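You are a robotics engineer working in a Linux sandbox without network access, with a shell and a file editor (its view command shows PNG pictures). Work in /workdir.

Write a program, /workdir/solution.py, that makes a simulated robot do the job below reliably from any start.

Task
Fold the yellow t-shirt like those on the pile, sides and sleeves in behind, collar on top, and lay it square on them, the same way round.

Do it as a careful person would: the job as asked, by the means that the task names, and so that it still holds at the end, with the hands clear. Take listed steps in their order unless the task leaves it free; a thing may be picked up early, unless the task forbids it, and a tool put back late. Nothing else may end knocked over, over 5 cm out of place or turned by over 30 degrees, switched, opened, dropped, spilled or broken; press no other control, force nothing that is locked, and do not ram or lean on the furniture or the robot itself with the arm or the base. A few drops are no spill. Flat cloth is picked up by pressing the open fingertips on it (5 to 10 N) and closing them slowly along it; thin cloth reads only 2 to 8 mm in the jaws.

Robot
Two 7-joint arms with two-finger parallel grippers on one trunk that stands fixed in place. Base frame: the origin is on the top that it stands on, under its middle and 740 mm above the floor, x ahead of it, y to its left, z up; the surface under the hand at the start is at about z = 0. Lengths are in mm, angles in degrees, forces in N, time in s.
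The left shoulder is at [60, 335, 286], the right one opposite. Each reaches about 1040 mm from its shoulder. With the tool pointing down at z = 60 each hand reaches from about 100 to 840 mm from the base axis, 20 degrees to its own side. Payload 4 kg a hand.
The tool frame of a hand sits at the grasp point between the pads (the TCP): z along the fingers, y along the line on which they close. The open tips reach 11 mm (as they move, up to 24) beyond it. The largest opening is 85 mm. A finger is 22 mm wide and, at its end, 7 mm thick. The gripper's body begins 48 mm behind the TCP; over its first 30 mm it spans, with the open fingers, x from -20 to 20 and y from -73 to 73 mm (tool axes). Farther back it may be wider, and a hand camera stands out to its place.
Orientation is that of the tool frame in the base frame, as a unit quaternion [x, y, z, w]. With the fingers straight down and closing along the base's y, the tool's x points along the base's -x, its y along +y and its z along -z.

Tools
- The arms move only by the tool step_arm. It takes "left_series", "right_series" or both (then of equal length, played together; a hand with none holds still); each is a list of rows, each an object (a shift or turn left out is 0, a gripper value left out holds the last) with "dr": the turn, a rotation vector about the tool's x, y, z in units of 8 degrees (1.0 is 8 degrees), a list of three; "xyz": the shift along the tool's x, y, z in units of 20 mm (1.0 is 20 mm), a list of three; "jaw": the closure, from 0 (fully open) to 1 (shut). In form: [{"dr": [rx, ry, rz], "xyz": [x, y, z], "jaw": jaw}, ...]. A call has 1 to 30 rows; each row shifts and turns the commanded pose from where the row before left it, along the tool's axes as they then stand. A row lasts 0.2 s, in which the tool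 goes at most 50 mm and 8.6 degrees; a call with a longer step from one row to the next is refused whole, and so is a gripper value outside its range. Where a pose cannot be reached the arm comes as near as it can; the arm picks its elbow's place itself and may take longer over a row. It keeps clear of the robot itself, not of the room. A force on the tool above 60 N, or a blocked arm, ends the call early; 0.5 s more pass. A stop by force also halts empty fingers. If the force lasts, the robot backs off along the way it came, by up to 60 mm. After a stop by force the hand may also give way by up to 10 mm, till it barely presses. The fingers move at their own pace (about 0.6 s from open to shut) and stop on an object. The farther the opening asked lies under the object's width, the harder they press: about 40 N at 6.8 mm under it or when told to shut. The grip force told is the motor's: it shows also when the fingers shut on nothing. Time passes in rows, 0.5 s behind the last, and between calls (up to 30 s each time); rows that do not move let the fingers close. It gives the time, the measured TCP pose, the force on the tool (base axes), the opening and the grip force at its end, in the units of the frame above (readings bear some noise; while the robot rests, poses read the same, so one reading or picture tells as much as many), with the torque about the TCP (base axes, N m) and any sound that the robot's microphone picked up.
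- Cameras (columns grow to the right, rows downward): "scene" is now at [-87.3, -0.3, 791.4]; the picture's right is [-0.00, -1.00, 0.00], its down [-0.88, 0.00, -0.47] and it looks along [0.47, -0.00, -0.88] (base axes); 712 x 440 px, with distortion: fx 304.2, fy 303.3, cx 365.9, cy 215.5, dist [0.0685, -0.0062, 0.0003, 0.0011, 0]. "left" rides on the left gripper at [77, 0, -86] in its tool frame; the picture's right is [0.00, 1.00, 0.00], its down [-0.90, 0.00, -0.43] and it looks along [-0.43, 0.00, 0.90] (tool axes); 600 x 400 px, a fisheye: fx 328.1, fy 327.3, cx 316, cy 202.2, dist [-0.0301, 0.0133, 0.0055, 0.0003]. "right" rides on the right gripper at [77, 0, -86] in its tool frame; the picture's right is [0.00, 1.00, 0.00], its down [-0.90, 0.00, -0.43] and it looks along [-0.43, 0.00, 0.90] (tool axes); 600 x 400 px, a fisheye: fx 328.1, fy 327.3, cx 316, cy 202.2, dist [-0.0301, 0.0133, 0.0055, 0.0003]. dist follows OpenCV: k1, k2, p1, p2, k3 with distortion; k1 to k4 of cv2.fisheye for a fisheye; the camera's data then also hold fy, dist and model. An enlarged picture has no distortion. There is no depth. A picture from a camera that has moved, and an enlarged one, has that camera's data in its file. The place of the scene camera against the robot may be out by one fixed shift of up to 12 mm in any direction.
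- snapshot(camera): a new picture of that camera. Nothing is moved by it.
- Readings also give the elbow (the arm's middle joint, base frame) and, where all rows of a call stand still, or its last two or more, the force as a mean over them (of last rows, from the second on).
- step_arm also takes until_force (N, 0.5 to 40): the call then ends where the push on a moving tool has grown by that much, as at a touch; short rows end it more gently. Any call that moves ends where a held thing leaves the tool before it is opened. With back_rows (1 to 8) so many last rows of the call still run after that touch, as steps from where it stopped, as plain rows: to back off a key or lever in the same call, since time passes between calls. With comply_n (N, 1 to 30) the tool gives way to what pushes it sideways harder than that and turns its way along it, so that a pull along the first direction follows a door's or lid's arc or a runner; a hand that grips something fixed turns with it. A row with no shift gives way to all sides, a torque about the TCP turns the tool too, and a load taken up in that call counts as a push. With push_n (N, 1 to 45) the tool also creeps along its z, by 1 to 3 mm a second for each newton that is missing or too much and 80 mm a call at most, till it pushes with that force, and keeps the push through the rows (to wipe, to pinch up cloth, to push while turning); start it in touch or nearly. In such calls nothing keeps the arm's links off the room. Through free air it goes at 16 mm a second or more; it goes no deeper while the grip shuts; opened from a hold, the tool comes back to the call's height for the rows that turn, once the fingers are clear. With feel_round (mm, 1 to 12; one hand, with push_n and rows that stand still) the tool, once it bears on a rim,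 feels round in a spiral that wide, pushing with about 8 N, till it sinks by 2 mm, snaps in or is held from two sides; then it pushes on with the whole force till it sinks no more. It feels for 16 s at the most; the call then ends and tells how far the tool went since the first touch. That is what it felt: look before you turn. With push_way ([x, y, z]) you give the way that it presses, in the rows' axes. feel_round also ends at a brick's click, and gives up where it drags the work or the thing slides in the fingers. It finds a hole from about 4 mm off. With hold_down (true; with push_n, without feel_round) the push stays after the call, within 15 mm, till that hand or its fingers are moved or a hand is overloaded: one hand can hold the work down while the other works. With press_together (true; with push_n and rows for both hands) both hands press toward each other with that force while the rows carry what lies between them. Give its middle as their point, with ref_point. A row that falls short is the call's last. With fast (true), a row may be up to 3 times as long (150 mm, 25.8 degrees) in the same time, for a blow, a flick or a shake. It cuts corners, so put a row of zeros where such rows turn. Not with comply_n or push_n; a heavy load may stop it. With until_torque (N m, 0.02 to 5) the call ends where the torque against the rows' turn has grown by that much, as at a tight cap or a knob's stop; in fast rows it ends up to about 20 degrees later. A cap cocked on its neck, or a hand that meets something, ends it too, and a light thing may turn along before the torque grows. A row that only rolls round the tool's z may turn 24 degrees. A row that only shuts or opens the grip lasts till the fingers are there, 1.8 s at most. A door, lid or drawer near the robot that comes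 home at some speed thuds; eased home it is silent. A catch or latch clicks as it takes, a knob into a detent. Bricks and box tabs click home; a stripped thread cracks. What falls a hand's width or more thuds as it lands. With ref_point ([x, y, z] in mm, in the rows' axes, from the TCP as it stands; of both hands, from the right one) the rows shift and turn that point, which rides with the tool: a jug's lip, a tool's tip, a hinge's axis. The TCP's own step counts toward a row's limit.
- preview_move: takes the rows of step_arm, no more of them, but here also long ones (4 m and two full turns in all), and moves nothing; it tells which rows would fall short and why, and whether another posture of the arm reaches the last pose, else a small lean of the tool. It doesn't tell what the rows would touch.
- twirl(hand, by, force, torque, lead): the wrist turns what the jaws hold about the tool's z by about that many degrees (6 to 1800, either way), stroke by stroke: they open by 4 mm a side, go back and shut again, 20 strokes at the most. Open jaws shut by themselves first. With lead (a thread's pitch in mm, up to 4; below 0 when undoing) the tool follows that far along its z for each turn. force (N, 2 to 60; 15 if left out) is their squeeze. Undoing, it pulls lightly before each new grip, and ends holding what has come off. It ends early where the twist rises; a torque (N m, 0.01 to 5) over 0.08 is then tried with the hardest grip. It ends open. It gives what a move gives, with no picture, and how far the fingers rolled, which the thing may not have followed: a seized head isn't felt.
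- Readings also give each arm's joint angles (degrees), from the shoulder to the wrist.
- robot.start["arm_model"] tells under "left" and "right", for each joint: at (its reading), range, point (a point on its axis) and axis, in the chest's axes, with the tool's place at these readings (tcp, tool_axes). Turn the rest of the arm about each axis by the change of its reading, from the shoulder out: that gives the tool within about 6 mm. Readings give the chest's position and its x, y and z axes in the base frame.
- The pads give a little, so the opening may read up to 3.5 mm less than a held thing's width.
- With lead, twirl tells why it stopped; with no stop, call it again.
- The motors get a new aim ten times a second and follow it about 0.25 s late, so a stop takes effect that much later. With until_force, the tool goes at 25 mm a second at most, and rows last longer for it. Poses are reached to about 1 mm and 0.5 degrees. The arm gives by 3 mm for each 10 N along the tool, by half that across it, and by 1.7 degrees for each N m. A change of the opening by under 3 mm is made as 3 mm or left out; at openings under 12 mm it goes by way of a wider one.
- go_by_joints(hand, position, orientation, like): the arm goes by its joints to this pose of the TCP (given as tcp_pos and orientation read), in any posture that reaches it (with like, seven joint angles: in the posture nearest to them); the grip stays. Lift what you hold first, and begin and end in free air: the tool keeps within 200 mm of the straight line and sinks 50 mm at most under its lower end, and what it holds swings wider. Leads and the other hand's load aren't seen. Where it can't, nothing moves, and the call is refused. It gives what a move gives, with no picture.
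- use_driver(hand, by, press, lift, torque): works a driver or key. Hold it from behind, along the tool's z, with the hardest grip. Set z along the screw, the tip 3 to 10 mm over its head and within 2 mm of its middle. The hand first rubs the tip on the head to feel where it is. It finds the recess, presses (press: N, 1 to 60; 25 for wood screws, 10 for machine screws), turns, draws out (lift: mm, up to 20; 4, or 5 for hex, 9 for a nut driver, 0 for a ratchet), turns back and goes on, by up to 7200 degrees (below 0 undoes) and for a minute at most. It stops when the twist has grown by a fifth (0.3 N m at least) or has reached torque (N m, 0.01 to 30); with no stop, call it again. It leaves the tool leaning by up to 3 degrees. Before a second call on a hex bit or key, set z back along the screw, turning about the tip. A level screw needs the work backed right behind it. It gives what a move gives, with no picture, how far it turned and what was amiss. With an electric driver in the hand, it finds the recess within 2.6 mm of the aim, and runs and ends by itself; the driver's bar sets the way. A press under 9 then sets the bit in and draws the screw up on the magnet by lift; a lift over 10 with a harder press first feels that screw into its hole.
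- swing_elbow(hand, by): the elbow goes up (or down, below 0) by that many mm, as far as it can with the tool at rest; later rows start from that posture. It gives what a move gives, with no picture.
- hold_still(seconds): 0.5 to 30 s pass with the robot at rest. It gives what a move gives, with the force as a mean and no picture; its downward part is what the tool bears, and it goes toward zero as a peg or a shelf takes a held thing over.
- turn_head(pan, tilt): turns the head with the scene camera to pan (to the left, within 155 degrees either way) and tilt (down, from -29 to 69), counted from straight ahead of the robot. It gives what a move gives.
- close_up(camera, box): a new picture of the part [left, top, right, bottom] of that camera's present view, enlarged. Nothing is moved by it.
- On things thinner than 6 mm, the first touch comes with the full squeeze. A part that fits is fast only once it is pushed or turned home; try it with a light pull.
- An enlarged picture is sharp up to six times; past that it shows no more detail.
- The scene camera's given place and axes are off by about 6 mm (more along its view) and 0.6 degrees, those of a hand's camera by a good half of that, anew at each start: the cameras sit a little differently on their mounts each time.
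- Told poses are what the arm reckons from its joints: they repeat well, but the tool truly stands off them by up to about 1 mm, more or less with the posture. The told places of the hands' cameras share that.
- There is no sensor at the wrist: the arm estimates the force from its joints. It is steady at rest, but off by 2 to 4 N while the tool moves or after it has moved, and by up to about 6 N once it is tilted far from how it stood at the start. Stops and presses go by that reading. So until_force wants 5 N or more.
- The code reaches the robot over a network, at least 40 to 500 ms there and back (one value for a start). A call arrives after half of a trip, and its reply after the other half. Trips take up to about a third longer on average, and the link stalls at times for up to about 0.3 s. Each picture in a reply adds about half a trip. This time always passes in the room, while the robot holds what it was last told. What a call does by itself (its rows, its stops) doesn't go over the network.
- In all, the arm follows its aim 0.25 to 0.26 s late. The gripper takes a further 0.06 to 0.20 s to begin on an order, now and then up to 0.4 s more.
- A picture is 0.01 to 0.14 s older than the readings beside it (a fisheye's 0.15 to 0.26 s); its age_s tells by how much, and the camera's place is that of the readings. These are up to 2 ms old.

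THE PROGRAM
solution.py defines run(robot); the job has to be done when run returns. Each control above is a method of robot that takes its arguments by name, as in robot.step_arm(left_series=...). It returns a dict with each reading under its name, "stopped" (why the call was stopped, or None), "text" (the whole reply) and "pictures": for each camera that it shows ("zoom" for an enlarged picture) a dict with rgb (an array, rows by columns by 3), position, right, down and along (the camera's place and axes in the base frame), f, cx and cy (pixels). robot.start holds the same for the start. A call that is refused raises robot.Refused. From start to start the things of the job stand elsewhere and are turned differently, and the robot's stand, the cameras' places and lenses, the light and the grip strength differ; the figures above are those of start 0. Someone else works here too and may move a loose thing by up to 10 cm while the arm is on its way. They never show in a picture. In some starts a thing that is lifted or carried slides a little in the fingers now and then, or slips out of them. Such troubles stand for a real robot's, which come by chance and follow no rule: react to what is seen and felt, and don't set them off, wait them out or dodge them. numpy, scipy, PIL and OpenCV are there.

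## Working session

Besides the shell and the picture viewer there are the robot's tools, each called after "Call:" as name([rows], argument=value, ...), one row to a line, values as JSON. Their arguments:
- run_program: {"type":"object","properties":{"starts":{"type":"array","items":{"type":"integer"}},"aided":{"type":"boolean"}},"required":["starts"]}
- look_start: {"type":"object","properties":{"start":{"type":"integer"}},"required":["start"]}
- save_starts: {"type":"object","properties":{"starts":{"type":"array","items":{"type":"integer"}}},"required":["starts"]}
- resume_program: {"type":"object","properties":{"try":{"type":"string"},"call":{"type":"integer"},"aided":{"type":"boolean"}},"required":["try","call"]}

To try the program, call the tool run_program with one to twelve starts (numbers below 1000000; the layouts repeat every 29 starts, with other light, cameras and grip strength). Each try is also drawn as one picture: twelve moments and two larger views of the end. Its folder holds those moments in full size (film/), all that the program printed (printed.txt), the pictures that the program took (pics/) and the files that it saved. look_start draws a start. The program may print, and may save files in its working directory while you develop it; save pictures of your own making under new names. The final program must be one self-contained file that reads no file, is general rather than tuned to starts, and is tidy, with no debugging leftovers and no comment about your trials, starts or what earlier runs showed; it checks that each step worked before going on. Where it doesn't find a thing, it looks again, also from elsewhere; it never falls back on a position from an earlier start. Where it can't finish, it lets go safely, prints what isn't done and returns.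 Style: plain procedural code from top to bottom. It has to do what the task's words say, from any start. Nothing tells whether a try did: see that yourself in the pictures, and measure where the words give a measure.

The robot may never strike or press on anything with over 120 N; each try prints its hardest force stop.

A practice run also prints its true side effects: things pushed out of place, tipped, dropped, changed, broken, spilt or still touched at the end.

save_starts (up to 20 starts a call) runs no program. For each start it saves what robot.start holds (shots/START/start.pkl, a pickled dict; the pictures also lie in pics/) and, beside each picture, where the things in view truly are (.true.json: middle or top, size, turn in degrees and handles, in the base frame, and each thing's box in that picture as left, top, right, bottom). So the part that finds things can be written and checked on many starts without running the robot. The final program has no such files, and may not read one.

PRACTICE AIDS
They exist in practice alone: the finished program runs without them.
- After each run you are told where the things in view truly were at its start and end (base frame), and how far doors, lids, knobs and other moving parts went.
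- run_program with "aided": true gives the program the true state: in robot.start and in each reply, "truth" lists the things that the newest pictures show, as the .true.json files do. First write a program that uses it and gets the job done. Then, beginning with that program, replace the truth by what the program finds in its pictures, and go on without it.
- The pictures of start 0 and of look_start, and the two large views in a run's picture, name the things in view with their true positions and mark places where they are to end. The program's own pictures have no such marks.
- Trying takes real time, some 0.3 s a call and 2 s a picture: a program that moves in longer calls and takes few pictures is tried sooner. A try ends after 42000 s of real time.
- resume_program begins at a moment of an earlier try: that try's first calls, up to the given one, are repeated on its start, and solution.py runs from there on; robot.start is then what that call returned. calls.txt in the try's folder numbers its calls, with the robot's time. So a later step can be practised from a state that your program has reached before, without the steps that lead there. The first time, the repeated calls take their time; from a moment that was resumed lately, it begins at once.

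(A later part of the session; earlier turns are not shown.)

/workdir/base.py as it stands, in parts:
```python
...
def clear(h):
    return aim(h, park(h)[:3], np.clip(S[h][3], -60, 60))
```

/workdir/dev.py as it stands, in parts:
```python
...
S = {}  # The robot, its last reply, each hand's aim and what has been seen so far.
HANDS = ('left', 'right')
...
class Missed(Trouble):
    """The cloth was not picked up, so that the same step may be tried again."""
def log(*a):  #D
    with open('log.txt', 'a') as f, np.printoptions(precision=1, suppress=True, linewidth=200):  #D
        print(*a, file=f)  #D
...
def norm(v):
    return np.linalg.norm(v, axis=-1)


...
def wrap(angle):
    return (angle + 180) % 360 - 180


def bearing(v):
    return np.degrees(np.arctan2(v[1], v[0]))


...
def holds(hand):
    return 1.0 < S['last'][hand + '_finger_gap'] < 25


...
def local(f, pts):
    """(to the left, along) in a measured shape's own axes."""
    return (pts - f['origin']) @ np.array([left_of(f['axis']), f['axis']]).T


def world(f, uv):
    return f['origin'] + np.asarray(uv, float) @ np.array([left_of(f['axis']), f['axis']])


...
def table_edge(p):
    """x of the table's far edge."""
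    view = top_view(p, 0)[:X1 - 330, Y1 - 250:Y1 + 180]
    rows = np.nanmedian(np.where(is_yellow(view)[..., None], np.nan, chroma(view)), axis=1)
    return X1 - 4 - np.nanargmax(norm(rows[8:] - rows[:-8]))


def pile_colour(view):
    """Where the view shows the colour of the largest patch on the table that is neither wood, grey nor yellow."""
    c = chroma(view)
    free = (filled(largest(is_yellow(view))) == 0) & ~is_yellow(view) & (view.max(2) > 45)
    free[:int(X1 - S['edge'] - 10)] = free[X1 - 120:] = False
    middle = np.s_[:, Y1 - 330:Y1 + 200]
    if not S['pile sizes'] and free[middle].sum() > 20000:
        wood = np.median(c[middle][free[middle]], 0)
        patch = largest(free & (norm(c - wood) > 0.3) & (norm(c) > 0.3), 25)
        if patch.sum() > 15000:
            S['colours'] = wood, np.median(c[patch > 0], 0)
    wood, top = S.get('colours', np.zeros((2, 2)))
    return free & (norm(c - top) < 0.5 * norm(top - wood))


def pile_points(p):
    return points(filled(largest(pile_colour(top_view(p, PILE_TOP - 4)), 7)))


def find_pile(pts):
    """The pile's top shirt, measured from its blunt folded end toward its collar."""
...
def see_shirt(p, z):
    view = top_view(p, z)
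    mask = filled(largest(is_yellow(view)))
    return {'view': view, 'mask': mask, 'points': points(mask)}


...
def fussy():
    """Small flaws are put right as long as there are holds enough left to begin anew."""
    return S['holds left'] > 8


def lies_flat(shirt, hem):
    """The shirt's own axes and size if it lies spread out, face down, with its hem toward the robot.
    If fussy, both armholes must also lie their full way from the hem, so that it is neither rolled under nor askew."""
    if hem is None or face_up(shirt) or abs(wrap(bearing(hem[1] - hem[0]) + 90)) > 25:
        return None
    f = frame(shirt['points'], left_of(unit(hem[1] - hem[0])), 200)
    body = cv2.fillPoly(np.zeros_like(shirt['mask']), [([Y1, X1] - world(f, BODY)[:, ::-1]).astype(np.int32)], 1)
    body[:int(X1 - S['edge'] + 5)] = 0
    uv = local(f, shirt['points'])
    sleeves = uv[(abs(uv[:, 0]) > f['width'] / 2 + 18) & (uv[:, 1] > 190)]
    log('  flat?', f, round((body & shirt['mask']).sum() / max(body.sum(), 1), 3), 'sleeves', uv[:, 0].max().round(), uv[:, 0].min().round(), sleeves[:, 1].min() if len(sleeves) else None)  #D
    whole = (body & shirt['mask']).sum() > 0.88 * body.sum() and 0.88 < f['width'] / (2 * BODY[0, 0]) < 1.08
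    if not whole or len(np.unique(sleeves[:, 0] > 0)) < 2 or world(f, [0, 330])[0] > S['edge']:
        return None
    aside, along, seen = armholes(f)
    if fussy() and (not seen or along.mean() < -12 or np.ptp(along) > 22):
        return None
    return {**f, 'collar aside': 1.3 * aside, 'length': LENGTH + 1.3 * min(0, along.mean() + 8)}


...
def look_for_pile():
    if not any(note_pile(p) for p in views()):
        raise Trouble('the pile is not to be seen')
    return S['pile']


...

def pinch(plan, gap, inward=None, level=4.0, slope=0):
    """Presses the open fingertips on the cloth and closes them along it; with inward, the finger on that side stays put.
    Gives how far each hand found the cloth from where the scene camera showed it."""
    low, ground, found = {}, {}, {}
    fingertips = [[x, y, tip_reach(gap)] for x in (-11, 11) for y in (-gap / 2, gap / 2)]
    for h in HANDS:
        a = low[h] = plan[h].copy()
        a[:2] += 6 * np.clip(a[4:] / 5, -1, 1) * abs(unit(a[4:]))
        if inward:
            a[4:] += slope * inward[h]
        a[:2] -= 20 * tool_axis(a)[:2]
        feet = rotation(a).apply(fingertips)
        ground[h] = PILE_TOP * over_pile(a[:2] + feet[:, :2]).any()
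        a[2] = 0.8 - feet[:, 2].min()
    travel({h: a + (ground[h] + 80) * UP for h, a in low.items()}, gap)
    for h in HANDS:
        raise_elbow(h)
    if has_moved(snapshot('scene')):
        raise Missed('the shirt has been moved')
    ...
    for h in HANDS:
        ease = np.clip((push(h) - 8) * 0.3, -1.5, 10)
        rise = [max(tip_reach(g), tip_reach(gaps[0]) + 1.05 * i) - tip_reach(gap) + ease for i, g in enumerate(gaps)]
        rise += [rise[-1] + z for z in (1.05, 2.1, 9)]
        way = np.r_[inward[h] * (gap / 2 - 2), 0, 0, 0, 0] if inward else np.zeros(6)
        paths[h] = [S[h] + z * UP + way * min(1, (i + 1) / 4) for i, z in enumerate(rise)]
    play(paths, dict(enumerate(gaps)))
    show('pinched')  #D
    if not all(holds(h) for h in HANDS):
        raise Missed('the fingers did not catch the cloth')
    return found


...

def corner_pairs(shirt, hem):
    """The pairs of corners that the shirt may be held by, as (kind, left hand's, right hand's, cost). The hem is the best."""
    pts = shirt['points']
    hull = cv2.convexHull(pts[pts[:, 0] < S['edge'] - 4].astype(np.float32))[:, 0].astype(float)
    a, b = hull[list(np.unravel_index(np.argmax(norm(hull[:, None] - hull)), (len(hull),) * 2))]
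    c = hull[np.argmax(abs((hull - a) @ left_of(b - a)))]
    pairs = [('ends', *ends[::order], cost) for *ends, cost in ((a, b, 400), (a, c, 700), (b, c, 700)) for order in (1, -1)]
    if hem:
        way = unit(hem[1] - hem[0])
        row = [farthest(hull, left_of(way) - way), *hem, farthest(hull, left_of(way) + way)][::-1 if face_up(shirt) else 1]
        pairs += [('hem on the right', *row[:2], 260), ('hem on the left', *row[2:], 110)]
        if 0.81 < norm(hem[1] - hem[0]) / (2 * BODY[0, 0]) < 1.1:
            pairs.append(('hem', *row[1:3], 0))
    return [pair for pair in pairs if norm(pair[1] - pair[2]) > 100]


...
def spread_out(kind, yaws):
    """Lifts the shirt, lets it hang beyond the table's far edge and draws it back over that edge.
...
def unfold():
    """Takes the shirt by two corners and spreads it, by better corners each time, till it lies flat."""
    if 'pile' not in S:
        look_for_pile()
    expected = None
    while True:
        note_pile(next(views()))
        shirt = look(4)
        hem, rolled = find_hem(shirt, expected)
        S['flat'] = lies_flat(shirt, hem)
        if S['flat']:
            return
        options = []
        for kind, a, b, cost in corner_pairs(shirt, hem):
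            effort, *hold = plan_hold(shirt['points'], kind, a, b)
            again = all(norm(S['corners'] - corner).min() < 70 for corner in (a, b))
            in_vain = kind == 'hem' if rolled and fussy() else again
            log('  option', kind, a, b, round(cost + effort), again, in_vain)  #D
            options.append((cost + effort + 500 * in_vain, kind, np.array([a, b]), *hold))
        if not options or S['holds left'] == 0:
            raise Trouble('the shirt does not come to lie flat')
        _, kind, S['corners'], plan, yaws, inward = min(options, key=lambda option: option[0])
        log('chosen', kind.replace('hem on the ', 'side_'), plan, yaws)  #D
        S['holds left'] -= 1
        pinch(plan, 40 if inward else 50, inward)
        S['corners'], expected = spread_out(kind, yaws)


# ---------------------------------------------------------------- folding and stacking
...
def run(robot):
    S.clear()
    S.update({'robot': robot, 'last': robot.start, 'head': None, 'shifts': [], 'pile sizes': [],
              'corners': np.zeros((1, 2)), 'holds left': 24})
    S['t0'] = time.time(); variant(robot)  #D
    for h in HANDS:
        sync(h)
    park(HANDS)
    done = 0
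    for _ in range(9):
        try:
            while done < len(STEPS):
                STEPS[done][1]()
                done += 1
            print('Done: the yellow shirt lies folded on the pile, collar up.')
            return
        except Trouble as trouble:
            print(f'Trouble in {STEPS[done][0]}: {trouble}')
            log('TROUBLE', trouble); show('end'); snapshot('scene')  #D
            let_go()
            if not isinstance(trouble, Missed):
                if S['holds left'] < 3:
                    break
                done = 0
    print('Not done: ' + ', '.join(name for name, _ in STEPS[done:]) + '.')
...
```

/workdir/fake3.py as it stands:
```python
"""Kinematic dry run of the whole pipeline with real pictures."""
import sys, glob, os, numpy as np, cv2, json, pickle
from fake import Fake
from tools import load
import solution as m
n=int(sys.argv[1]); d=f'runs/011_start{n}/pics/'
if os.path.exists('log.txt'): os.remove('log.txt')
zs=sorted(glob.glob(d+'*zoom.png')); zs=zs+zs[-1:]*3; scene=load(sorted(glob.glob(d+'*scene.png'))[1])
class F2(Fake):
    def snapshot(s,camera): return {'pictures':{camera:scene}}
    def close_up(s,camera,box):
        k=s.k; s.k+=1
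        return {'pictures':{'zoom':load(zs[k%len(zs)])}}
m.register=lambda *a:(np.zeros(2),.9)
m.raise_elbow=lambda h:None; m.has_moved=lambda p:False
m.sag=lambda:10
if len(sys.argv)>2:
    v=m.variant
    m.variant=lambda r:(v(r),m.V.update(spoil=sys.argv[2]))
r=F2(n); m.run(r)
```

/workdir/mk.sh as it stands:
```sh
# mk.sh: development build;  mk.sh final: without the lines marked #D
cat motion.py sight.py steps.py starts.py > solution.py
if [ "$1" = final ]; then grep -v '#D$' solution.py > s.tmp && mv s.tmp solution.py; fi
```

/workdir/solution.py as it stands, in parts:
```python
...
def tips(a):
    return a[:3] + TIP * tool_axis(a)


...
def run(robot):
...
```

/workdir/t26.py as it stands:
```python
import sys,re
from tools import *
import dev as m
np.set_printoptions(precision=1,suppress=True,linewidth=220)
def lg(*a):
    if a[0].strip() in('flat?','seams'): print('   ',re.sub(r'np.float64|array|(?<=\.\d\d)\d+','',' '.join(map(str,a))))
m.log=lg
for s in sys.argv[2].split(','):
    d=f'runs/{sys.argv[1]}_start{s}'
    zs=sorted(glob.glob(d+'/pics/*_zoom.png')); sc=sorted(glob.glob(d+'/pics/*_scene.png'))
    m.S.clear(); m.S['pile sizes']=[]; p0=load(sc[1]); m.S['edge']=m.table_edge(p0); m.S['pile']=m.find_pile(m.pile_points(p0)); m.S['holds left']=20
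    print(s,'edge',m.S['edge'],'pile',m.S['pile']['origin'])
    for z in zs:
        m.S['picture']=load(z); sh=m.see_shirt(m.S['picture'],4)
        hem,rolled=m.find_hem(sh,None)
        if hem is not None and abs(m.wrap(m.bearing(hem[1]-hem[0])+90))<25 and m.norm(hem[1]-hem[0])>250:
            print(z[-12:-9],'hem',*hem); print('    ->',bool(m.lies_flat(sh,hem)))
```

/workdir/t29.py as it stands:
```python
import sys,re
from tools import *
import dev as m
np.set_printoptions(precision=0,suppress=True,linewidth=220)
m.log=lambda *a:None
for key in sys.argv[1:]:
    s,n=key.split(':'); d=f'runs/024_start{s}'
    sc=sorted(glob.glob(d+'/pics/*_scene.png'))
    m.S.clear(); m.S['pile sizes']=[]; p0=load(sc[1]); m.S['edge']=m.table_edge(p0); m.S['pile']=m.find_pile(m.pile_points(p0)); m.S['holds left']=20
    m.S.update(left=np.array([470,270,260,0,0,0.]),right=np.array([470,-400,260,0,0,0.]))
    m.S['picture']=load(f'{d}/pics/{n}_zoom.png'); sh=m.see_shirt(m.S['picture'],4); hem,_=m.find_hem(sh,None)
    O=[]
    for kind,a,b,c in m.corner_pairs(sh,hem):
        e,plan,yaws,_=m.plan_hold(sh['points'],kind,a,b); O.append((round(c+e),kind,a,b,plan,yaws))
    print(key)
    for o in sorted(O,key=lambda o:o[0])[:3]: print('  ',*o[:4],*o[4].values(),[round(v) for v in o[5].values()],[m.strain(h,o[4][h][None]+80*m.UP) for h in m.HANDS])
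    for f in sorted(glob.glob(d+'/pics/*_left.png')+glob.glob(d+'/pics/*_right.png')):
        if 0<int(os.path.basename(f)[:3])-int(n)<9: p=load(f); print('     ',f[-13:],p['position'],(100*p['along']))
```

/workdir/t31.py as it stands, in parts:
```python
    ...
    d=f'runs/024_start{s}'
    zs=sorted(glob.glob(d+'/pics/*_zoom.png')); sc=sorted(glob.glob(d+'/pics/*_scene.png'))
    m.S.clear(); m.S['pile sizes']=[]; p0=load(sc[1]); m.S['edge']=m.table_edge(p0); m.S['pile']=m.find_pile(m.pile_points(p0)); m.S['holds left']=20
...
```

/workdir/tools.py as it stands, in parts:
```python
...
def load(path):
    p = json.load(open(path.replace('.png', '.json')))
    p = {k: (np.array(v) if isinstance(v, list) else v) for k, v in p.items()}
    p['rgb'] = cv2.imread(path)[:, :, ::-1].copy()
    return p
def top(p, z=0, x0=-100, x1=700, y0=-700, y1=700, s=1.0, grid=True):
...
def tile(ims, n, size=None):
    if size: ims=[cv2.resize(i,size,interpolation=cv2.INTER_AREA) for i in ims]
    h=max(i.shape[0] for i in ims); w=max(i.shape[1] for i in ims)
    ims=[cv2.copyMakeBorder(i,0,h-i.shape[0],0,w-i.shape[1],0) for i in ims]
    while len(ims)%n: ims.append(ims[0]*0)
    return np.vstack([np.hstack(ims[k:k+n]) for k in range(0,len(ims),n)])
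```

View /workdir/v/a.jpg

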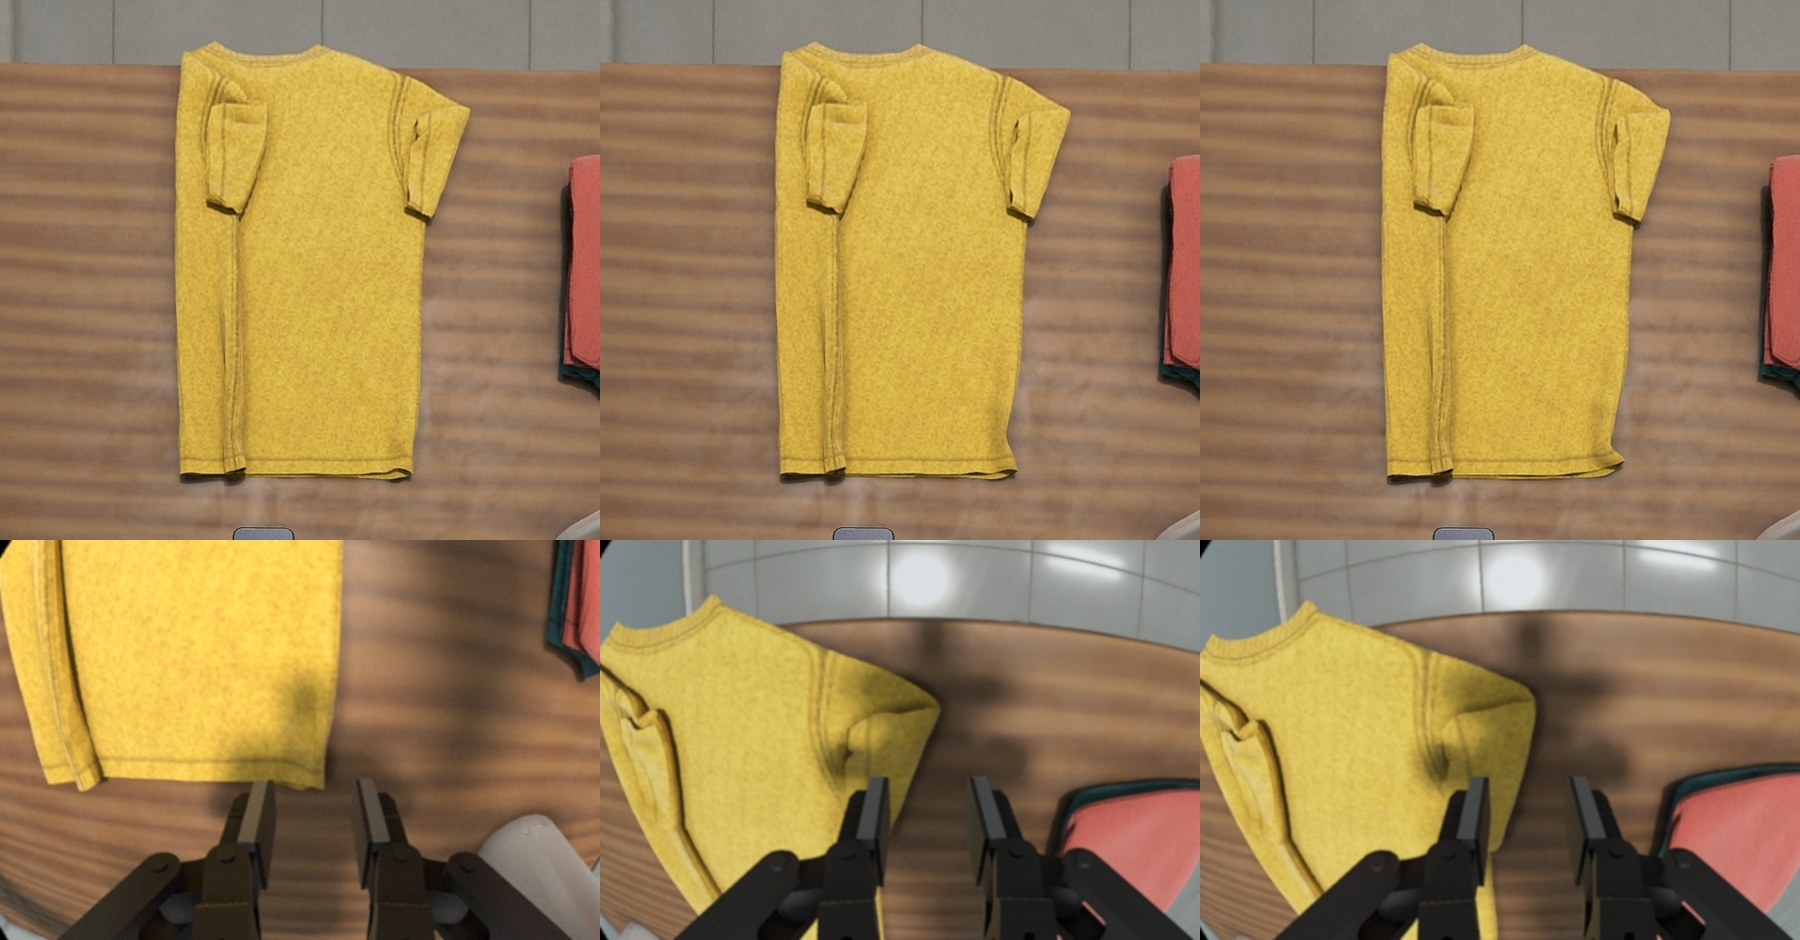

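```bash
cd /workdir; python - <<'E'
def sub(f,a,b):
    s=open(f).read(); assert s.count(a)==1,(f,a,s.count(a)); open(f,'w').write(s.replace(a,b))
# 1 skew
sub('sight.py',"""    if fussy() and (not seen or along.mean() < -12 or np.ptp(along) > 22):
""","""    skew = along[1] - along[0] - 1.2 * aside  # What is left once the slant of the measured axes is taken off.
    if fussy() and (not seen or along.mean() < -12 or abs(skew) > 30):
""")
# 3 retries
sub('steps.py',"""def pinch(plan, gap, inward=None, level=4.0, slope=0):
""","""# How much further in and how much steeper a hand takes an edge once it has missed so many times.
PINCHES = ((0, 0), (4, 7), (16, 0))


def confirm_catch():
    \"\"\"Checks that both hands hold cloth, and counts each hand's misses till it has tried every kind of pinch.\"\"\"
    misses = {h: S['misses'][h] + (not holds(h)) for h in HANDS}
    caught, all_tried = all(holds(h) for h in HANDS), len(PINCHES) in misses.values()
    S['misses'] = dict.fromkeys(HANDS, 0) if caught or all_tried else misses
    if not caught:
        raise (Trouble if all_tried else Missed)('the fingers did not catch the cloth')


def pinch(plan, gap, inward=None, level=4.0, slope=0):
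""")
sub('steps.py',"""            a[4:] += slope * inward[h]
""","""            further, steeper = PINCHES[S['misses'][h]]
            a[:2] += further * inward[h]
            a[4:] += (slope + steeper) * inward[h]
""")
sub('steps.py',"""    if not all(holds(h) for h in HANDS):
        raise Missed('the fingers did not catch the cloth')
    return found
""","""    confirm_catch()
    return found
""")
sub('steps.py',"""'corners': np.zeros((1, 2)), 'holds left': 24})""","""'corners': np.zeros((1, 2)), 'holds left': 24, 'misses': dict.fromkeys(HANDS, 0)})""")
sub('steps.py',"for _ in range(9):","for _ in range(14):")
# 4 crossed arms
sub('steps.py',"""    return [pair for pair in pairs if norm(pair[1] - pair[2]) > 100]
""","""    # Corners too close together, or so placed that the arms would have to cross, are of no use.
    return [(kind, a, b, cost) for kind, a, b, cost in pairs if norm(a - b) > 100 and abs(wrap(bearing(a - b) - 90)) < 120]
""")
# 2 loop escape
sub('steps.py','''till it lies flat."""
    if 'pile' not in S:
        look_for_pile()
    expected = None
''','''till it lies flat.
    Where three holds by the hem have not done it, the cloth is twisted and is taken by its far ends again."""
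    if 'pile' not in S:
        look_for_pile()
    expected, hem_holds = None, 0
''')
sub('steps.py',"corner_pairs(shirt, hem):\n            effort","corner_pairs(shirt, hem if hem_holds < 3 else None):\n            effort")
sub('steps.py',"""        S['corners'], expected = spread_out(kind, yaws)
""","""        S['corners'], expected = spread_out(kind, yaws)
        hem_holds = 0 if kind == 'ends' else hem_holds + (kind == 'hem')
""")
E
cat motion.py sight.py steps.py starts.py > dev.py
python t29.py 1029:155 | head -5
python t26.py 024 1026,1028,1030,1029 | grep -E "^[0-9]|seams|->" | cut -c1-150 | paste -sd' ' | sed 's/ \([0-9]\{3,4\} \(hem\|edge\)\)/\n\1/g' | tr -s ' '
# how many hem holds in a row were needed before flat, in earlier development runs
python - <<'E'
import glob,collections
c=collections.Counter(); ex=[]
for f in sorted(glob.glob('/workdir/runs/02[0-3]_start*/log.txt')):
    seq=[]
    for l in open(f):
        if l.startswith('chosen'): seq.append(l.split()[1])
        if l.startswith('measure') and seq:
            n=0
            for k in seq: n=0 if k=='ends' else n+(k=='hem')
            c[n]+=1
            if n>=3: ex.append((f[14:28],seq))
            seq=[]
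print(c); print(*ex,sep='\n')
E
```

```text
1029:155
   166 hem on the left [220. 267.] [ 166. -214.] [225. 252.  25. -72.  -6.  19.] [ 179. -206.   25.   31.  -17.  -10.] [-90, 90] [array([0.]), array([0.])]
   462 ends [217. 268.] [ 256. -223.] [223. 253.  25. -67.  -8.  18.] [ 252. -208.   25.  106.    6.  -19.] [-90, 90] [array([0.]), array([0.])]
   763 ends [474.  59.] [ 256. -223.] [ 459.   53.   25. -156.   -0.   -0.] [ 252. -208.   25.  106.    6.  -19.] [-90, 90] [array([0.]), array([0.])]
      /159_left.png [400. -12. 189.] [ 28.  33. -90.]
1026 edge 549 pile [ 441.4 -270.3]
063 hem [140.2 224.8] [148.7 -44.3] seams 8 [-10 25] [4.7 3.2] -> True
095 hem [143.3 224.8] [155.4 -37. ] seams 3 [-11 27] [4.6 3.4] -> False
127 hem [140. 221.6] [152. -30.5] -> False
243 hem [139.2 227.9] [147.4 -50.6] seams -5 [ 1 -5] [4. 3.7] -> True
245 hem [139.5 228.2] [146.6 -50.1] seams -5 [ 1 -5] [4. 3.8] -> True
1028 edge 547 pile [ 441.5 -373.6]
064 hem [136.7 155.5] [ 138.1 -120.9] seams 10 [-16 14] [5.4 4.1] -> True
098 hem [146.2 139.9] [ 147.2 -125.8] seams 4 [-11 12] [5. 4.2] -> True
130 hem [139.7 134.3] [ 151.1 -121.9] seams 1 [-13 18] [5. 4.1] -> True
161 hem [148.1 135.9] [ 141.1 -119.9] seams -2 [-9 4] [5. 4.4] -> True
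163 hem [148.1 135.9] [ 139.8 -119.2] seams -2 [-10 4] [4.9 4.3] -> True
1030 edge 580 pile [ 471. -383.4]
063 hem [176.6 151.3] [ 170. -125.8] seams 6 [-3 20] [5.1 4.5] -> True
097 hem [168.7 151.3] [ 170.7 -137.3] seams 6 [-6 24] [4.9 3.9] -> True
129 hem [168.1 150.8] [ 164.2 -131. ] seams 15 [-24 26] [4.7 4.4] -> False
160 hem [177.4 137.9] [ 167.1 -123.9] seams 4 [-13 20] [4.8 3.4] -> True
191 hem [172.4 145.1] [ 171.3 -136. ] seams -2 [-12 27] [5.2 3.9] -> False
222 hem [172.2 165.8] [ 164. -140.5] -> False
253 hem [166.7 157.3] [ 167.8 -137.2] -> False
282 hem [174.7 160.3] [ 166.4 -146. ] -> False
310 hem [172. 161.6] [ 175.6 -140.4] -> False
338 hem [171. 147.6] [ 179.1 -134.4] -> False
366 hem [173.1 151.9] [ 185.1 -131.9] -> False
1029 edge 558 pile [ 445.2 -371.9]
064 hem [160.2 160.6] [ 148.1 -131.9] seams 0 [ 1 -1] [5.4 4.1] -> True
066 hem [161.9 162. ] [ 148. -131.4] seams 0 [ 1 -1] [5.4 4.1] -> True
201 hem [157. 146.5] [ 150.7 -110.9] -> False
232 hem [150.7 164.3] [ 147.5 -136.9] seams 0 [1 1] [4.8 4.4] -> True
234 hem [150.7 164.3] [ 147.4 -136.7] seams 0 [1 1] [4.8 4.6] -> True
Counter({1: 32, 2: 10, 3: 3})
('020_start1005/', ['ends', 'hem', 'side_left', 'hem', 'hem'])
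('022_start1017/', ['ends', 'side_left', 'hem', 'side_left', 'hem', 'side_right', 'hem'])
('023_start1016/', ['ends', 'ends', 'side_left', 'hem', 'side_left', 'hem', 'side_left', 'hem'])
```

```bash
cd /workdir; ls runs | tail -3; sh mk.sh final; diff old024/solution.py solution.py; python -m py_compile solution.py; grep -c '#D' solution.py; awk 'length>130' solution.py; timeout 500 python fake3.py 18 | tail -3; rm -f log.txt; md5sum solution.py
```

```text
024_start1032
024_start1033
024_start1034
535c535,536
<     if fussy() and (not seen or along.mean() < -12 or np.ptp(along) > 22):
---
>     skew = along[1] - along[0] - 1.2 * aside  # What is left once the slant of the measured axes is taken off.
>     if fussy() and (not seen or along.mean() < -12 or abs(skew) > 30):
663a665,677
> # How much further in and how much steeper a hand takes an edge once it has missed so many times.
> PINCHES = ((0, 0), (4, 7), (16, 0))
> 
> 
> def confirm_catch():
>     """Checks that both hands hold cloth, and counts each hand's misses till it has tried every kind of pinch."""
>     misses = {h: S['misses'][h] + (not holds(h)) for h in HANDS}
>     caught, all_tried = all(holds(h) for h in HANDS), len(PINCHES) in misses.values()
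>     S['misses'] = dict.fromkeys(HANDS, 0) if caught or all_tried else misses
>     if not caught:
>         raise (Trouble if all_tried else Missed)('the fingers did not catch the cloth')
> 
> 
673c687,689
<             a[4:] += slope * inward[h]
---
>             further, steeper = PINCHES[S['misses'][h]]
>             a[:2] += further * inward[h]
>             a[4:] += (slope + steeper) * inward[h]
706,707c722
<     if not all(holds(h) for h in HANDS):
<         raise Missed('the fingers did not catch the cloth')
---
>     confirm_catch()
764c779,780
<     return [pair for pair in pairs if norm(pair[1] - pair[2]) > 100]
---
>     # Corners too close together, or so placed that the arms would have to cross, are of no use.
>     return [(kind, a, b, cost) for kind, a, b, cost in pairs if norm(a - b) > 100 and abs(wrap(bearing(a - b) - 90)) < 120]
824c840,841
<     """Takes the shirt by two corners and spreads it, by better corners each time, till it lies flat."""
---
>     """Takes the shirt by two corners and spreads it, by better corners each time, till it lies flat.
>     Where three holds by the hem have not done it, the cloth is twisted and is taken by its far ends again."""
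827c844
<     expected = None
---
>     expected, hem_holds = None, 0
836c853
<         for kind, a, b, cost in corner_pairs(shirt, hem):
---
>         for kind, a, b, cost in corner_pairs(shirt, hem if hem_holds < 3 else None):
846a864
>         hem_holds = 0 if kind == 'ends' else hem_holds + (kind == 'hem')
978c996
<               'corners': np.zeros((1, 2)), 'holds left': 24})
---
>               'corners': np.zeros((1, 2)), 'holds left': 24, 'misses': dict.fromkeys(HANDS, 0)})
983c1001
<     for _ in range(9):
---
>     for _ in range(14):
0
Done: the yellow shirt lies folded on the pile, collar up.
2a87387b811757cd8acfef987a7ca7a1  solution.py
```

```bash
cd /workdir; cat fake3.py
```

```text
"""Kinematic dry run of the whole pipeline with real pictures."""
import sys, glob, os, numpy as np, cv2, json, pickle
from fake import Fake
from tools import load
import solution as m
n=int(sys.argv[1]); d=f'runs/011_start{n}/pics/'
if os.path.exists('log.txt'): os.remove('log.txt')
zs=sorted(glob.glob(d+'*zoom.png')); zs=zs+zs[-1:]*3; scene=load(sorted(glob.glob(d+'*scene.png'))[1])
class F2(Fake):
    def snapshot(s,camera): return {'pictures':{camera:scene}}
    def close_up(s,camera,box):
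        k=s.k; s.k+=1
        return {'pictures':{'zoom':load(zs[k%len(zs)])}}
m.register=lambda *a:(np.zeros(2),.9)
m.raise_elbow=lambda h:None; m.has_moved=lambda p:False
m.sag=lambda:10
if len(sys.argv)>2:
    v=m.variant
    m.variant=lambda r:(v(r),m.V.update(spoil=sys.argv[2]))
r=F2(n); m.run(r)
```

```bash
cd /workdir; cat > fake4.py <<'E'
"""Dry run in which the right hand misses given pinches."""
import sys, glob, numpy as np
from fake import Fake
from tools import load
import solution as m
n=18; d=f'runs/011_start{n}/pics/'; miss=set(map(int,sys.argv[1].split(',')))
zs=sorted(glob.glob(d+'*zoom.png')); zs=zs+zs[-1:]*3; scene=load(sorted(glob.glob(d+'*scene.png'))[1])
class F2(Fake):
    def snapshot(s,camera): return {'pictures':{camera:scene}}
    def close_up(s,camera,box):
        k=s.k; s.k+=1
        return {'pictures':{'zoom':load(zs[k%len(zs)])}}
m.register=lambda *a:(np.zeros(2),.9)
m.raise_elbow=lambda h:None; m.has_moved=lambda p:False; m.sag=lambda:10
r=F2(n); count=[0]; cc=m.confirm_catch
def confirm():
    count[0]+=1
    print(count[0],m.S['misses'],m.tips(m.S['right']).round(),m.S['right'][4:].round())
    if count[0] in miss:
        m.S['last']['right_finger_gap']=0.2; r.k-=1
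        if m.S['misses']['right']==2: r.k=0
    cc()
m.confirm_catch=confirm
m.run(r)
E
timeout 280 python fake4.py 5,6; echo; timeout 280 python fake4.py 5,6,7; cp solution.py final_candidate.py.txt; md5sum solution.py
```

```text
1 {'left': 0, 'right': 0} [ 195. -128.   11.] [ 1. -5.]
2 {'left': 0, 'right': 0} [136. 149.  12.] [-8.  6.]
3 {'left': 0, 'right': 0} [180. 170.  12.] [-1.  5.]
4 {'left': 0, 'right': 0} [171. 139.  11.] [0. 0.]
5 {'left': 0, 'right': 0} [ 478. -171.   11.] [0. 0.]
Trouble in folding its right side in: the fingers did not catch the cloth
6 {'left': 0, 'right': 1} [ 478. -167.   13.] [-0.  7.]
Trouble in folding its right side in: the fingers did not catch the cloth
7 {'left': 0, 'right': 2} [ 477. -155.   11.] [0. 0.]
8 {'left': 0, 'right': 0} [171. -55.  12.] [4. 0.]
9 {'left': 0, 'right': 0} [378. -36.  16.] [ 8. 11.]
Done: the yellow shirt lies folded on the pile, collar up.

1 {'left': 0, 'right': 0} [ 195. -128.   11.] [ 1. -5.]
2 {'left': 0, 'right': 0} [136. 149.  12.] [-8.  6.]
3 {'left': 0, 'right': 0} [180. 170.  12.] [-1.  5.]
4 {'left': 0, 'right': 0} [171. 139.  11.] [0. 0.]
5 {'left': 0, 'right': 0} [ 478. -171.   11.] [0. 0.]
Trouble in folding its right side in: the fingers did not catch the cloth
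6 {'left': 0, 'right': 1} [ 478. -167.   13.] [-0.  7.]
Trouble in folding its right side in: the fingers did not catch the cloth
7 {'left': 0, 'right': 2} [ 477. -155.   11.] [0. 0.]
Trouble in folding its right side in: the fingers did not catch the cloth
8 {'left': 0, 'right': 0} [ 195. -128.   11.] [ 1. -5.]
9 {'left': 0, 'right': 0} [136. 149.  12.] [-8.  6.]
10 {'left': 0, 'right': 0} [180. 170.  12.] [-1.  5.]
11 {'left': 0, 'right': 0} [171. 139.  11.] [0. 0.]
12 {'left': 0, 'right': 0} [ 478. -171.   11.] [0. 0.]
13 {'left': 0, 'right': 0} [171. -55.  12.] [4. 0.]
14 {'left': 0, 'right': 0} [378. -36.  16.] [ 8. 11.]
Done: the yellow shirt lies folded on the pile, collar up.
2a87387b811757cd8acfef987a7ca7a1  solution.py
```

Call:
run_program(starts=[1041,1042,1043,1044,1045,1046,1047,1048,1049,1056,1058,1059], aided=false)

```text
start 1041: the program ran to its end; ended at 664 s after 334 calls; force stops 0; side effects: none; picture: runs/025_start1041/film.png
truly, at the start (base frame, mm): yellow t-shirt middle [192.0, -84.0, 26.0], its own corners (two of the hem, then the upper outer ends) [[173.0, -81.0, 1.0], [218.0, -130.0, 1.0], [247.0, -161.0, 5.0], [112.0, -26.0, 1.0]], the middle of its top edge [216.0, -196.0, 1.0], 24% lying open; folded red t-shirt middle [295.0, -431.0, 31.0], turned 91.0 degrees; folded teal t-shirt middle [285.0, -435.0, 10.0], turned 89.0 degrees
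truly, at the end (base frame, mm): yellow t-shirt middle [310.0, -425.0, 56.0], its own corners (two of the hem, then the upper outer ends) [[224.0, -410.0, 51.0], [244.0, -373.0, 47.0], [253.0, -354.0, 50.0], [252.0, -436.0, 64.0]], the middle of its top edge [190.0, -432.0, 43.0], 27% lying open; folded red t-shirt middle [295.0, -431.0, 31.0], turned 91.0 degrees; folded teal t-shirt middle [285.0, -435.0, 10.0], turned 89.0 degrees
Trouble in folding its hem up: the last fold does not lie as it should
Trouble in spreading the shirt out: stopped in row 1 (left hand): the arm was blocked (upper arm on something outside); the commanded pose is now the measured one
Trouble in spreading the shirt out: stopped in row 6 (right hand): the held thing left the tool; the commanded pose is now the measured one
Trouble in spreading the shirt out: the fingers did not catch the cloth
Done: the yellow shirt lies folded on the pile, collar up.

start 1042: the program ran to its end; ended at 243 s after 110 calls; force stops 0; side effects: none; picture: runs/025_start1042/film.png
truly, at the start (base frame, mm): yellow t-shirt middle [203.0, 83.0, 26.0], its own corners (two of the hem, then the upper outer ends) [[186.0, 93.0, 1.0], [210.0, 30.0, 1.0], [225.0, -9.0, 5.0], [150.0, 167.0, 1.0]], the middle of its top edge [184.0, -30.0, 1.0], 24% lying open; folded red t-shirt middle [295.0, -331.0, 31.0], turned 91.0 degrees; folded teal t-shirt middle [285.0, -335.0, 10.0], turned 89.0 degrees
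truly, at the end (base frame, mm): yellow t-shirt middle [316.0, -337.0, 56.0], its own corners (two of the hem, then the upper outer ends) [[232.0, -385.0, 50.0], [248.0, -321.0, 47.0], [251.0, -294.0, 50.0], [258.0, -417.0, 54.0]], the middle of its top edge [192.0, -344.0, 43.0], 30% lying open; folded red t-shirt middle [295.0, -331.0, 31.0], turned 91.0 degrees; folded teal t-shirt middle [285.0, -335.0, 10.0], turned 89.0 degrees
Done: the yellow shirt lies folded on the pile, collar up.

start 1043: the program ran to its end; ended at 218 s after 110 calls; force stops 0; side effects: none; picture: runs/025_start1043/film.png
truly, at the start (base frame, mm): yellow t-shirt middle [195.0, 109.0, 26.0], its own corners (two of the hem, then the upper outer ends) [[178.0, 117.0, 1.0], [210.0, 58.0, 1.0], [230.0, 21.0, 5.0], [132.0, 185.0, 1.0]], the middle of its top edge [191.0, -6.0, 1.0], 24% lying open; folded red t-shirt middle [295.0, -331.0, 31.0], turned 91.0 degrees
truly, at the end (base frame, mm): yellow t-shirt middle [312.0, -326.0, 56.0], its own corners (two of the hem, then the upper outer ends) [[235.0, -353.0, 52.0], [235.0, -280.0, 53.0], [255.0, -262.0, 57.0], [261.0, -390.0, 60.0]], the middle of its top edge [191.0, -323.0, 44.0], 28% lying open; folded red t-shirt middle [295.0, -331.0, 31.0], turned 91.0 degrees; folded teal t-shirt middle [285.0, -335.0, 10.0], turned 89.0 degrees
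Done: the yellow shirt lies folded on the pile, collar up.

start 1044: the program ran to its end; ended at 234 s after 110 calls; force stops 0; side effects: none; picture: runs/025_start1044/film.png
truly, at the start (base frame, mm): yellow t-shirt middle [316.0, -21.0, 26.0], its own corners (two of the hem, then the upper outer ends) [[299.0, -13.0, 1.0], [329.0, -72.0, 1.0], [348.0, -110.0, 5.0], [255.0, 57.0, 1.0]], the middle of its top edge [309.0, -135.0, 1.0], 24% lying open; folded red t-shirt middle [345.0, -381.0, 31.0], turned 91.0 degrees; folded teal t-shirt middle [335.0, -385.0, 10.0], turned 89.0 degrees
truly, at the end (base frame, mm): yellow t-shirt middle [354.0, -371.0, 55.0], its own corners (two of the hem, then the upper outer ends) [[265.0, -432.0, 45.0], [277.0, -330.0, 58.0], [300.0, -313.0, 56.0], [299.0, -402.0, 55.0]], the middle of its top edge [232.0, -362.0, 43.0], 28% lying open; folded red t-shirt middle [345.0, -381.0, 31.0], turned 91.0 degrees; folded teal t-shirt middle [335.0, -385.0, 10.0], turned 89.0 degrees
Done: the yellow shirt lies folded on the pile, collar up.

start 1045: the program ran to its end; ended at 258 s after 110 calls; force stops 0; side effects: none; picture: runs/025_start1045/film.png
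truly, at the start (base frame, mm): yellow t-shirt middle [212.0, 24.0, 26.0], its own corners (two of the hem, then the upper outer ends) [[193.0, 25.0, 1.0], [243.0, -19.0, 1.0], [275.0, -47.0, 5.0], [127.0, 74.0, 1.0]], the middle of its top edge [248.0, -85.0, 1.0], 24% lying open; folded red t-shirt middle [345.0, -331.0, 31.0], turned 91.0 degrees; folded teal t-shirt middle [335.0, -335.0, 10.0], turned 89.0 degrees
truly, at the end (base frame, mm): yellow t-shirt middle [356.0, -329.0, 56.0], its own corners (two of the hem, then the upper outer ends) [[273.0, -365.0, 54.0], [276.0, -292.0, 45.0], [294.0, -281.0, 56.0], [311.0, -365.0, 60.0]], the middle of its top edge [231.0, -329.0, 43.0], 28% lying open; folded red t-shirt middle [345.0, -331.0, 31.0], turned 91.0 degrees; folded teal t-shirt middle [335.0, -335.0, 10.0], turned 89.0 degrees
Done: the yellow shirt lies folded on the pile, collar up.

start 1046: the program ran to its end; ended at 288 s after 124 calls; force stops 0; side effects: none; picture: runs/025_start1046/film.png
truly, at the start (base frame, mm): yellow t-shirt middle [198.0, -53.0, 26.0], its own corners (two of the hem, then the upper outer ends) [[179.0, -55.0, 1.0], [234.0, -93.0, 1.0], [269.0, -116.0, 5.0], [107.0, -15.0, 1.0]], the middle of its top edge [247.0, -158.0, 1.0], 24% lying open; folded red t-shirt middle [295.0, -431.0, 31.0], turned 91.0 degrees; folded teal t-shirt middle [285.0, -435.0, 10.0], turned 89.0 degrees
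truly, at the end (base frame, mm): yellow t-shirt middle [316.0, -437.0, 58.0], its own corners (two of the hem, then the upper outer ends) [[239.0, -492.0, 47.0], [256.0, -428.0, 48.0], [252.0, -384.0, 53.0], [254.0, -472.0, 52.0]], the middle of its top edge [195.0, -423.0, 43.0], 29% lying open; folded red t-shirt middle [295.0, -431.0, 31.0], turned 91.0 degrees; folded teal t-shirt middle [285.0, -435.0, 10.0], turned 89.0 degrees
Done: the yellow shirt lies folded on the pile, collar up.

start 1047: the program ran to its end; ended at 337 s after 158 calls; force stops 0; side effects: none; picture: runs/025_start1047/film.png
truly, at the start (base frame, mm): yellow t-shirt middle [279.0, 152.0, 26.0], its own corners (two of the hem, then the upper outer ends) [[263.0, 162.0, 1.0], [285.0, 99.0, 1.0], [300.0, 60.0, 5.0], [228.0, 237.0, 1.0]], the middle of its top edge [258.0, 39.0, 1.0], 24% lying open; folded red t-shirt middle [345.0, -281.0, 31.0], turned 91.0 degrees; folded teal t-shirt middle [335.0, -285.0, 10.0], turned 89.0 degrees
truly, at the end (base frame, mm): yellow t-shirt middle [367.0, -280.0, 55.0], its own corners (two of the hem, then the upper outer ends) [[282.0, -329.0, 53.0], [272.0, -253.0, 47.0], [326.0, -233.0, 62.0], [315.0, -321.0, 57.0]], the middle of its top edge [249.0, -272.0, 43.0], 28% lying open; folded red t-shirt middle [345.0, -281.0, 31.0], turned 91.0 degrees; folded teal t-shirt middle [335.0, -285.0, 10.0], turned 89.0 degrees
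Trouble in folding its right side in: the last fold does not lie as it should
Done: the yellow shirt lies folded on the pile, collar up.

start 1048: the program ran to its end; ended at 292 s after 135 calls; force stops 0; side effects: none; picture: runs/025_start1048/film.png
truly, at the start (base frame, mm): yellow t-shirt middle [191.0, -75.0, 26.0], its own corners (two of the hem, then the upper outer ends) [[172.0, -71.0, 1.0], [214.0, -123.0, 1.0], [241.0, -156.0, 5.0], [115.0, -12.0, 1.0]], the middle of its top edge [207.0, -189.0, 1.0], 24% lying open; folded red t-shirt middle [295.0, -431.0, 31.0], turned 91.0 degrees; folded teal t-shirt middle [285.0, -435.0, 10.0], turned 89.0 degrees
truly, at the end (base frame, mm): yellow t-shirt middle [311.0, -432.0, 56.0], its own corners (two of the hem, then the upper outer ends) [[232.0, -478.0, 52.0], [261.0, -397.0, 54.0], [249.0, -465.0, 65.0], [247.0, -465.0, 43.0]], the middle of its top edge [188.0, -413.0, 43.0], 30% lying open; folded red t-shirt middle [295.0, -431.0, 31.0], turned 91.0 degrees; folded teal t-shirt middle [285.0, -435.0, 10.0], turned 89.0 degrees
Trouble in spreading the shirt out: the fingers did not catch the cloth
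Done: the yellow shirt lies folded on the pile, collar up.

start 1049: the program ran to its end; ended at 219 s after 110 calls; force stops 0; side effects: none; picture: runs/025_start1049/film.png
truly, at the start (base frame, mm): yellow t-shirt middle [238.0, -9.0, 26.0], its own corners (two of the hem, then the upper outer ends) [[223.0, 3.0, 1.0], [236.0, -63.0, 1.0], [244.0, -104.0, 5.0], [200.0, 82.0, 1.0]], the middle of its top edge [199.0, -118.0, 1.0], 23% lying open; folded red t-shirt middle [345.0, -381.0, 31.0], turned 91.0 degrees; folded teal t-shirt middle [335.0, -385.0, 10.0], turned 89.0 degrees
truly, at the end (base frame, mm): yellow t-shirt middle [362.0, -391.0, 57.0], its own corners (two of the hem, then the upper outer ends) [[283.0, -422.0, 46.0], [298.0, -342.0, 51.0], [297.0, -355.0, 53.0], [301.0, -464.0, 55.0]], the middle of its top edge [241.0, -381.0, 43.0], 29% lying open; folded red t-shirt middle [345.0, -381.0, 31.0], turned 91.0 degrees; folded teal t-shirt middle [335.0, -385.0, 10.0], turned 89.0 degrees
Done: the yellow shirt lies folded on the pile, collar up.

start 1056: the program ran to its end; ended at 323 s after 139 calls; force stops 0; side effects: none; picture: runs/025_start1056/film.png
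truly, at the start (base frame, mm): yellow t-shirt middle [207.0, 59.0, 26.0], its own corners (two of the hem, then the upper outer ends) [[188.0, 59.0, 1.0], [239.0, 16.0, 1.0], [271.0, -11.0, 5.0], [121.0, 107.0, 1.0]], the middle of its top edge [245.0, -50.0, 1.0], 24% lying open; folded red t-shirt middle [295.0, -331.0, 31.0], turned 91.0 degrees; folded teal t-shirt middle [285.0, -335.0, 10.0], turned 89.0 degrees
truly, at the end (base frame, mm): yellow t-shirt middle [309.0, -325.0, 56.0], its own corners (two of the hem, then the upper outer ends) [[238.0, -372.0, 50.0], [220.0, -297.0, 49.0], [245.0, -268.0, 52.0], [269.0, -377.0, 64.0]], the middle of its top edge [191.0, -317.0, 43.0], 30% lying open; folded red t-shirt middle [295.0, -331.0, 31.0], turned 91.0 degrees; folded teal t-shirt middle [285.0, -335.0, 10.0], turned 89.0 degrees
Done: the yellow shirt lies folded on the pile, collar up.

start 1058: the program ran to its end; ended at 323 s after 158 calls; force stops 0; side effects: none; picture: runs/025_start1058/film.png
truly, at the start (base frame, mm): yellow t-shirt middle [325.0, -34.0, 26.0], its own corners (two of the hem, then the upper outer ends) [[308.0, -27.0, 1.0], [340.0, -85.0, 1.0], [361.0, -122.0, 5.0], [261.0, 42.0, 1.0]], the middle of its top edge [322.0, -149.0, 1.0], 24% lying open; folded red t-shirt middle [345.0, -381.0, 31.0], turned 91.0 degrees; folded teal t-shirt middle [335.0, -385.0, 10.0], turned 89.0 degrees
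truly, at the end (base frame, mm): yellow t-shirt middle [355.0, -384.0, 57.0], its own corners (two of the hem, then the upper outer ends) [[275.0, -424.0, 46.0], [272.0, -363.0, 52.0], [304.0, -345.0, 59.0], [281.0, -461.0, 43.0]], the middle of its top edge [234.0, -369.0, 43.0], 26% lying open; folded red t-shirt middle [345.0, -381.0, 31.0], turned 91.0 degrees; folded teal t-shirt middle [335.0, -385.0, 10.0], turned 89.0 degrees
Trouble in folding its right side in: the last fold does not lie as it should
Done: the yellow shirt lies folded on the pile, collar up.

start 1059: the program ran to its end; ended at 745 s after 345 calls; force stops 0; side effects: none; picture: runs/025_start1059/film.png
truly, at the start (base frame, mm): yellow t-shirt middle [355.0, -18.0, 26.0], its own corners (two of the hem, then the upper outer ends) [[341.0, -5.0, 1.0], [349.0, -72.0, 1.0], [355.0, -113.0, 5.0], [324.0, 75.0, 1.0]], the middle of its top edge [309.0, -124.0, 1.0], 24% lying open; folded red t-shirt middle [345.0, -381.0, 31.0], turned 91.0 degrees; folded teal t-shirt middle [335.0, -385.0, 10.0], turned 89.0 degrees
truly, at the end (base frame, mm): yellow t-shirt middle [359.0, -378.0, 57.0], its own corners (two of the hem, then the upper outer ends) [[297.0, -438.0, 45.0], [301.0, -329.0, 44.0], [292.0, -319.0, 43.0], [314.0, -448.0, 59.0]], the middle of its top edge [232.0, -390.0, 43.0], 30% lying open; folded red t-shirt middle [345.0, -381.0, 31.0], turned 91.0 degrees; folded teal t-shirt middle [335.0, -385.0, 10.0], turned 89.0 degrees
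Trouble in spreading the shirt out: the fingers did not catch the cloth
Done: the yellow shirt lies folded on the pile, collar up.
```

```bash
cd /workdir; cat > fin2.py <<'E'
"""End views of a final build: the last enlarged picture from above, with the true pile (white) and its 25 mm margin (green)."""
import sys
from tools import *
import dev as m
m.log=lambda *a:None
P={1041:(295,-431),1042:(295,-331),1043:(295,-331),1044:(345,-381),1045:(345,-331),1046:(295,-431),1047:(345,-281),1048:(295,-431),1049:(345,-381),1056:(295,-331),1058:(345,-381),1059:(345,-381)}
ims=[]
for s,(px,py) in P.items():
    d=f'runs/025_start{s}'
    zs=sorted(glob.glob(d+'/pics/*_zoom.png')); sc=sorted(glob.glob(d+'/pics/*_scene.png'))
    m.S.clear(); m.S['pile sizes']=[]; p0=load(sc[1]); m.S['edge']=m.table_edge(p0); pile=m.S['pile']=m.find_pile(m.pile_points(p0))
    p=load(zs[-1]); k=1.4
    c=m.world(pile,[0,pile['length']/2])
    im=top(p,z=56,x0=c[0]-160,x1=c[0]+160,y0=c[1]-150,y1=c[1]+150,s=k,grid=False)
    for g,col in ((0,(255,255,255)),(25,(0,255,0))):
        w,l=pile['width']/2+g,pile['length']
        q=m.world(pile,[[-w,-g],[w,-g],[w,l+g],[-w,l+g]])
        cv2.polylines(im,[np.int32(np.c_[(c[1]+150-q[:,1])*k,(c[0]+160-q[:,0])*k])],True,col,1)
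    cv2.putText(im,str(s),(4,18),0,.7,(255,255,255),2); ims.append(im)
    uv=m.local(pile,m.see_shirt(p,56)['points']); uv2=m.local(pile,m.see_shirt(p,72)['points'])
    print(s,'pile seen',c.round(),round(pile['width']),round(pile['length']),'true',px,py,'| beyond: left',round(uv[:,0].max()-pile['width']/2),'right',round(-uv[:,0].min()-pile['width']/2),'collar',round(uv[:,1].max()-pile['length']),'bend',round(-uv2[:,1].min()),'| width',round(np.ptp(uv[:,0])))
cv2.imwrite('v/a.jpg',tile(ims,4),[1,90])
E
python fin2.py
```

```text
1041 pile seen [ 295. -424.] 180 215 true 295 -431 | beyond: left 5 right 4 collar 14 bend 6 | width 189
1042 pile seen [ 314. -334.] 183 221 true 295 -331 | beyond: left 14 right 3 collar 19 bend 11 | width 201
1043 pile seen [ 295. -322.] 181 217 true 295 -331 | beyond: left 9 right 7 collar 14 bend 2 | width 198
1044 pile seen [ 357. -370.] 179 215 true 345 -381 | beyond: left 6 right 25 collar 23 bend 0 | width 210
1045 pile seen [ 337. -334.] 182 216 true 345 -331 | beyond: left 2 right 4 collar 26 bend 1 | width 188
1046 pile seen [ 322. -431.] 183 221 true 295 -431 | beyond: left 19 right -5 collar 13 bend 16 | width 197
1047 pile seen [ 322. -269.] 177 212 true 345 -281 | beyond: left 9 right 5 collar 8 bend 8 | width 190
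1048 pile seen [ 313. -434.] 183 222 true 295 -431 | beyond: left 12 right 28 collar 15 bend 11 | width 223
1049 pile seen [ 342. -400.] 184 222 true 345 -381 | beyond: left 19 right -6 collar 14 bend 9 | width 196
1056 pile seen [ 291. -328.] 181 216 true 295 -331 | beyond: left 6 right 22 collar 15 bend 2 | width 209
1058 pile seen [ 337. -372.] 179 214 true 345 -381 | beyond: left 4 right 8 collar 25 bend 3 | width 190
1059 pile seen [ 344. -387.] 182 217 true 345 -381 | beyond: left 20 right 7 collar 30 bend 9 | width 210
```

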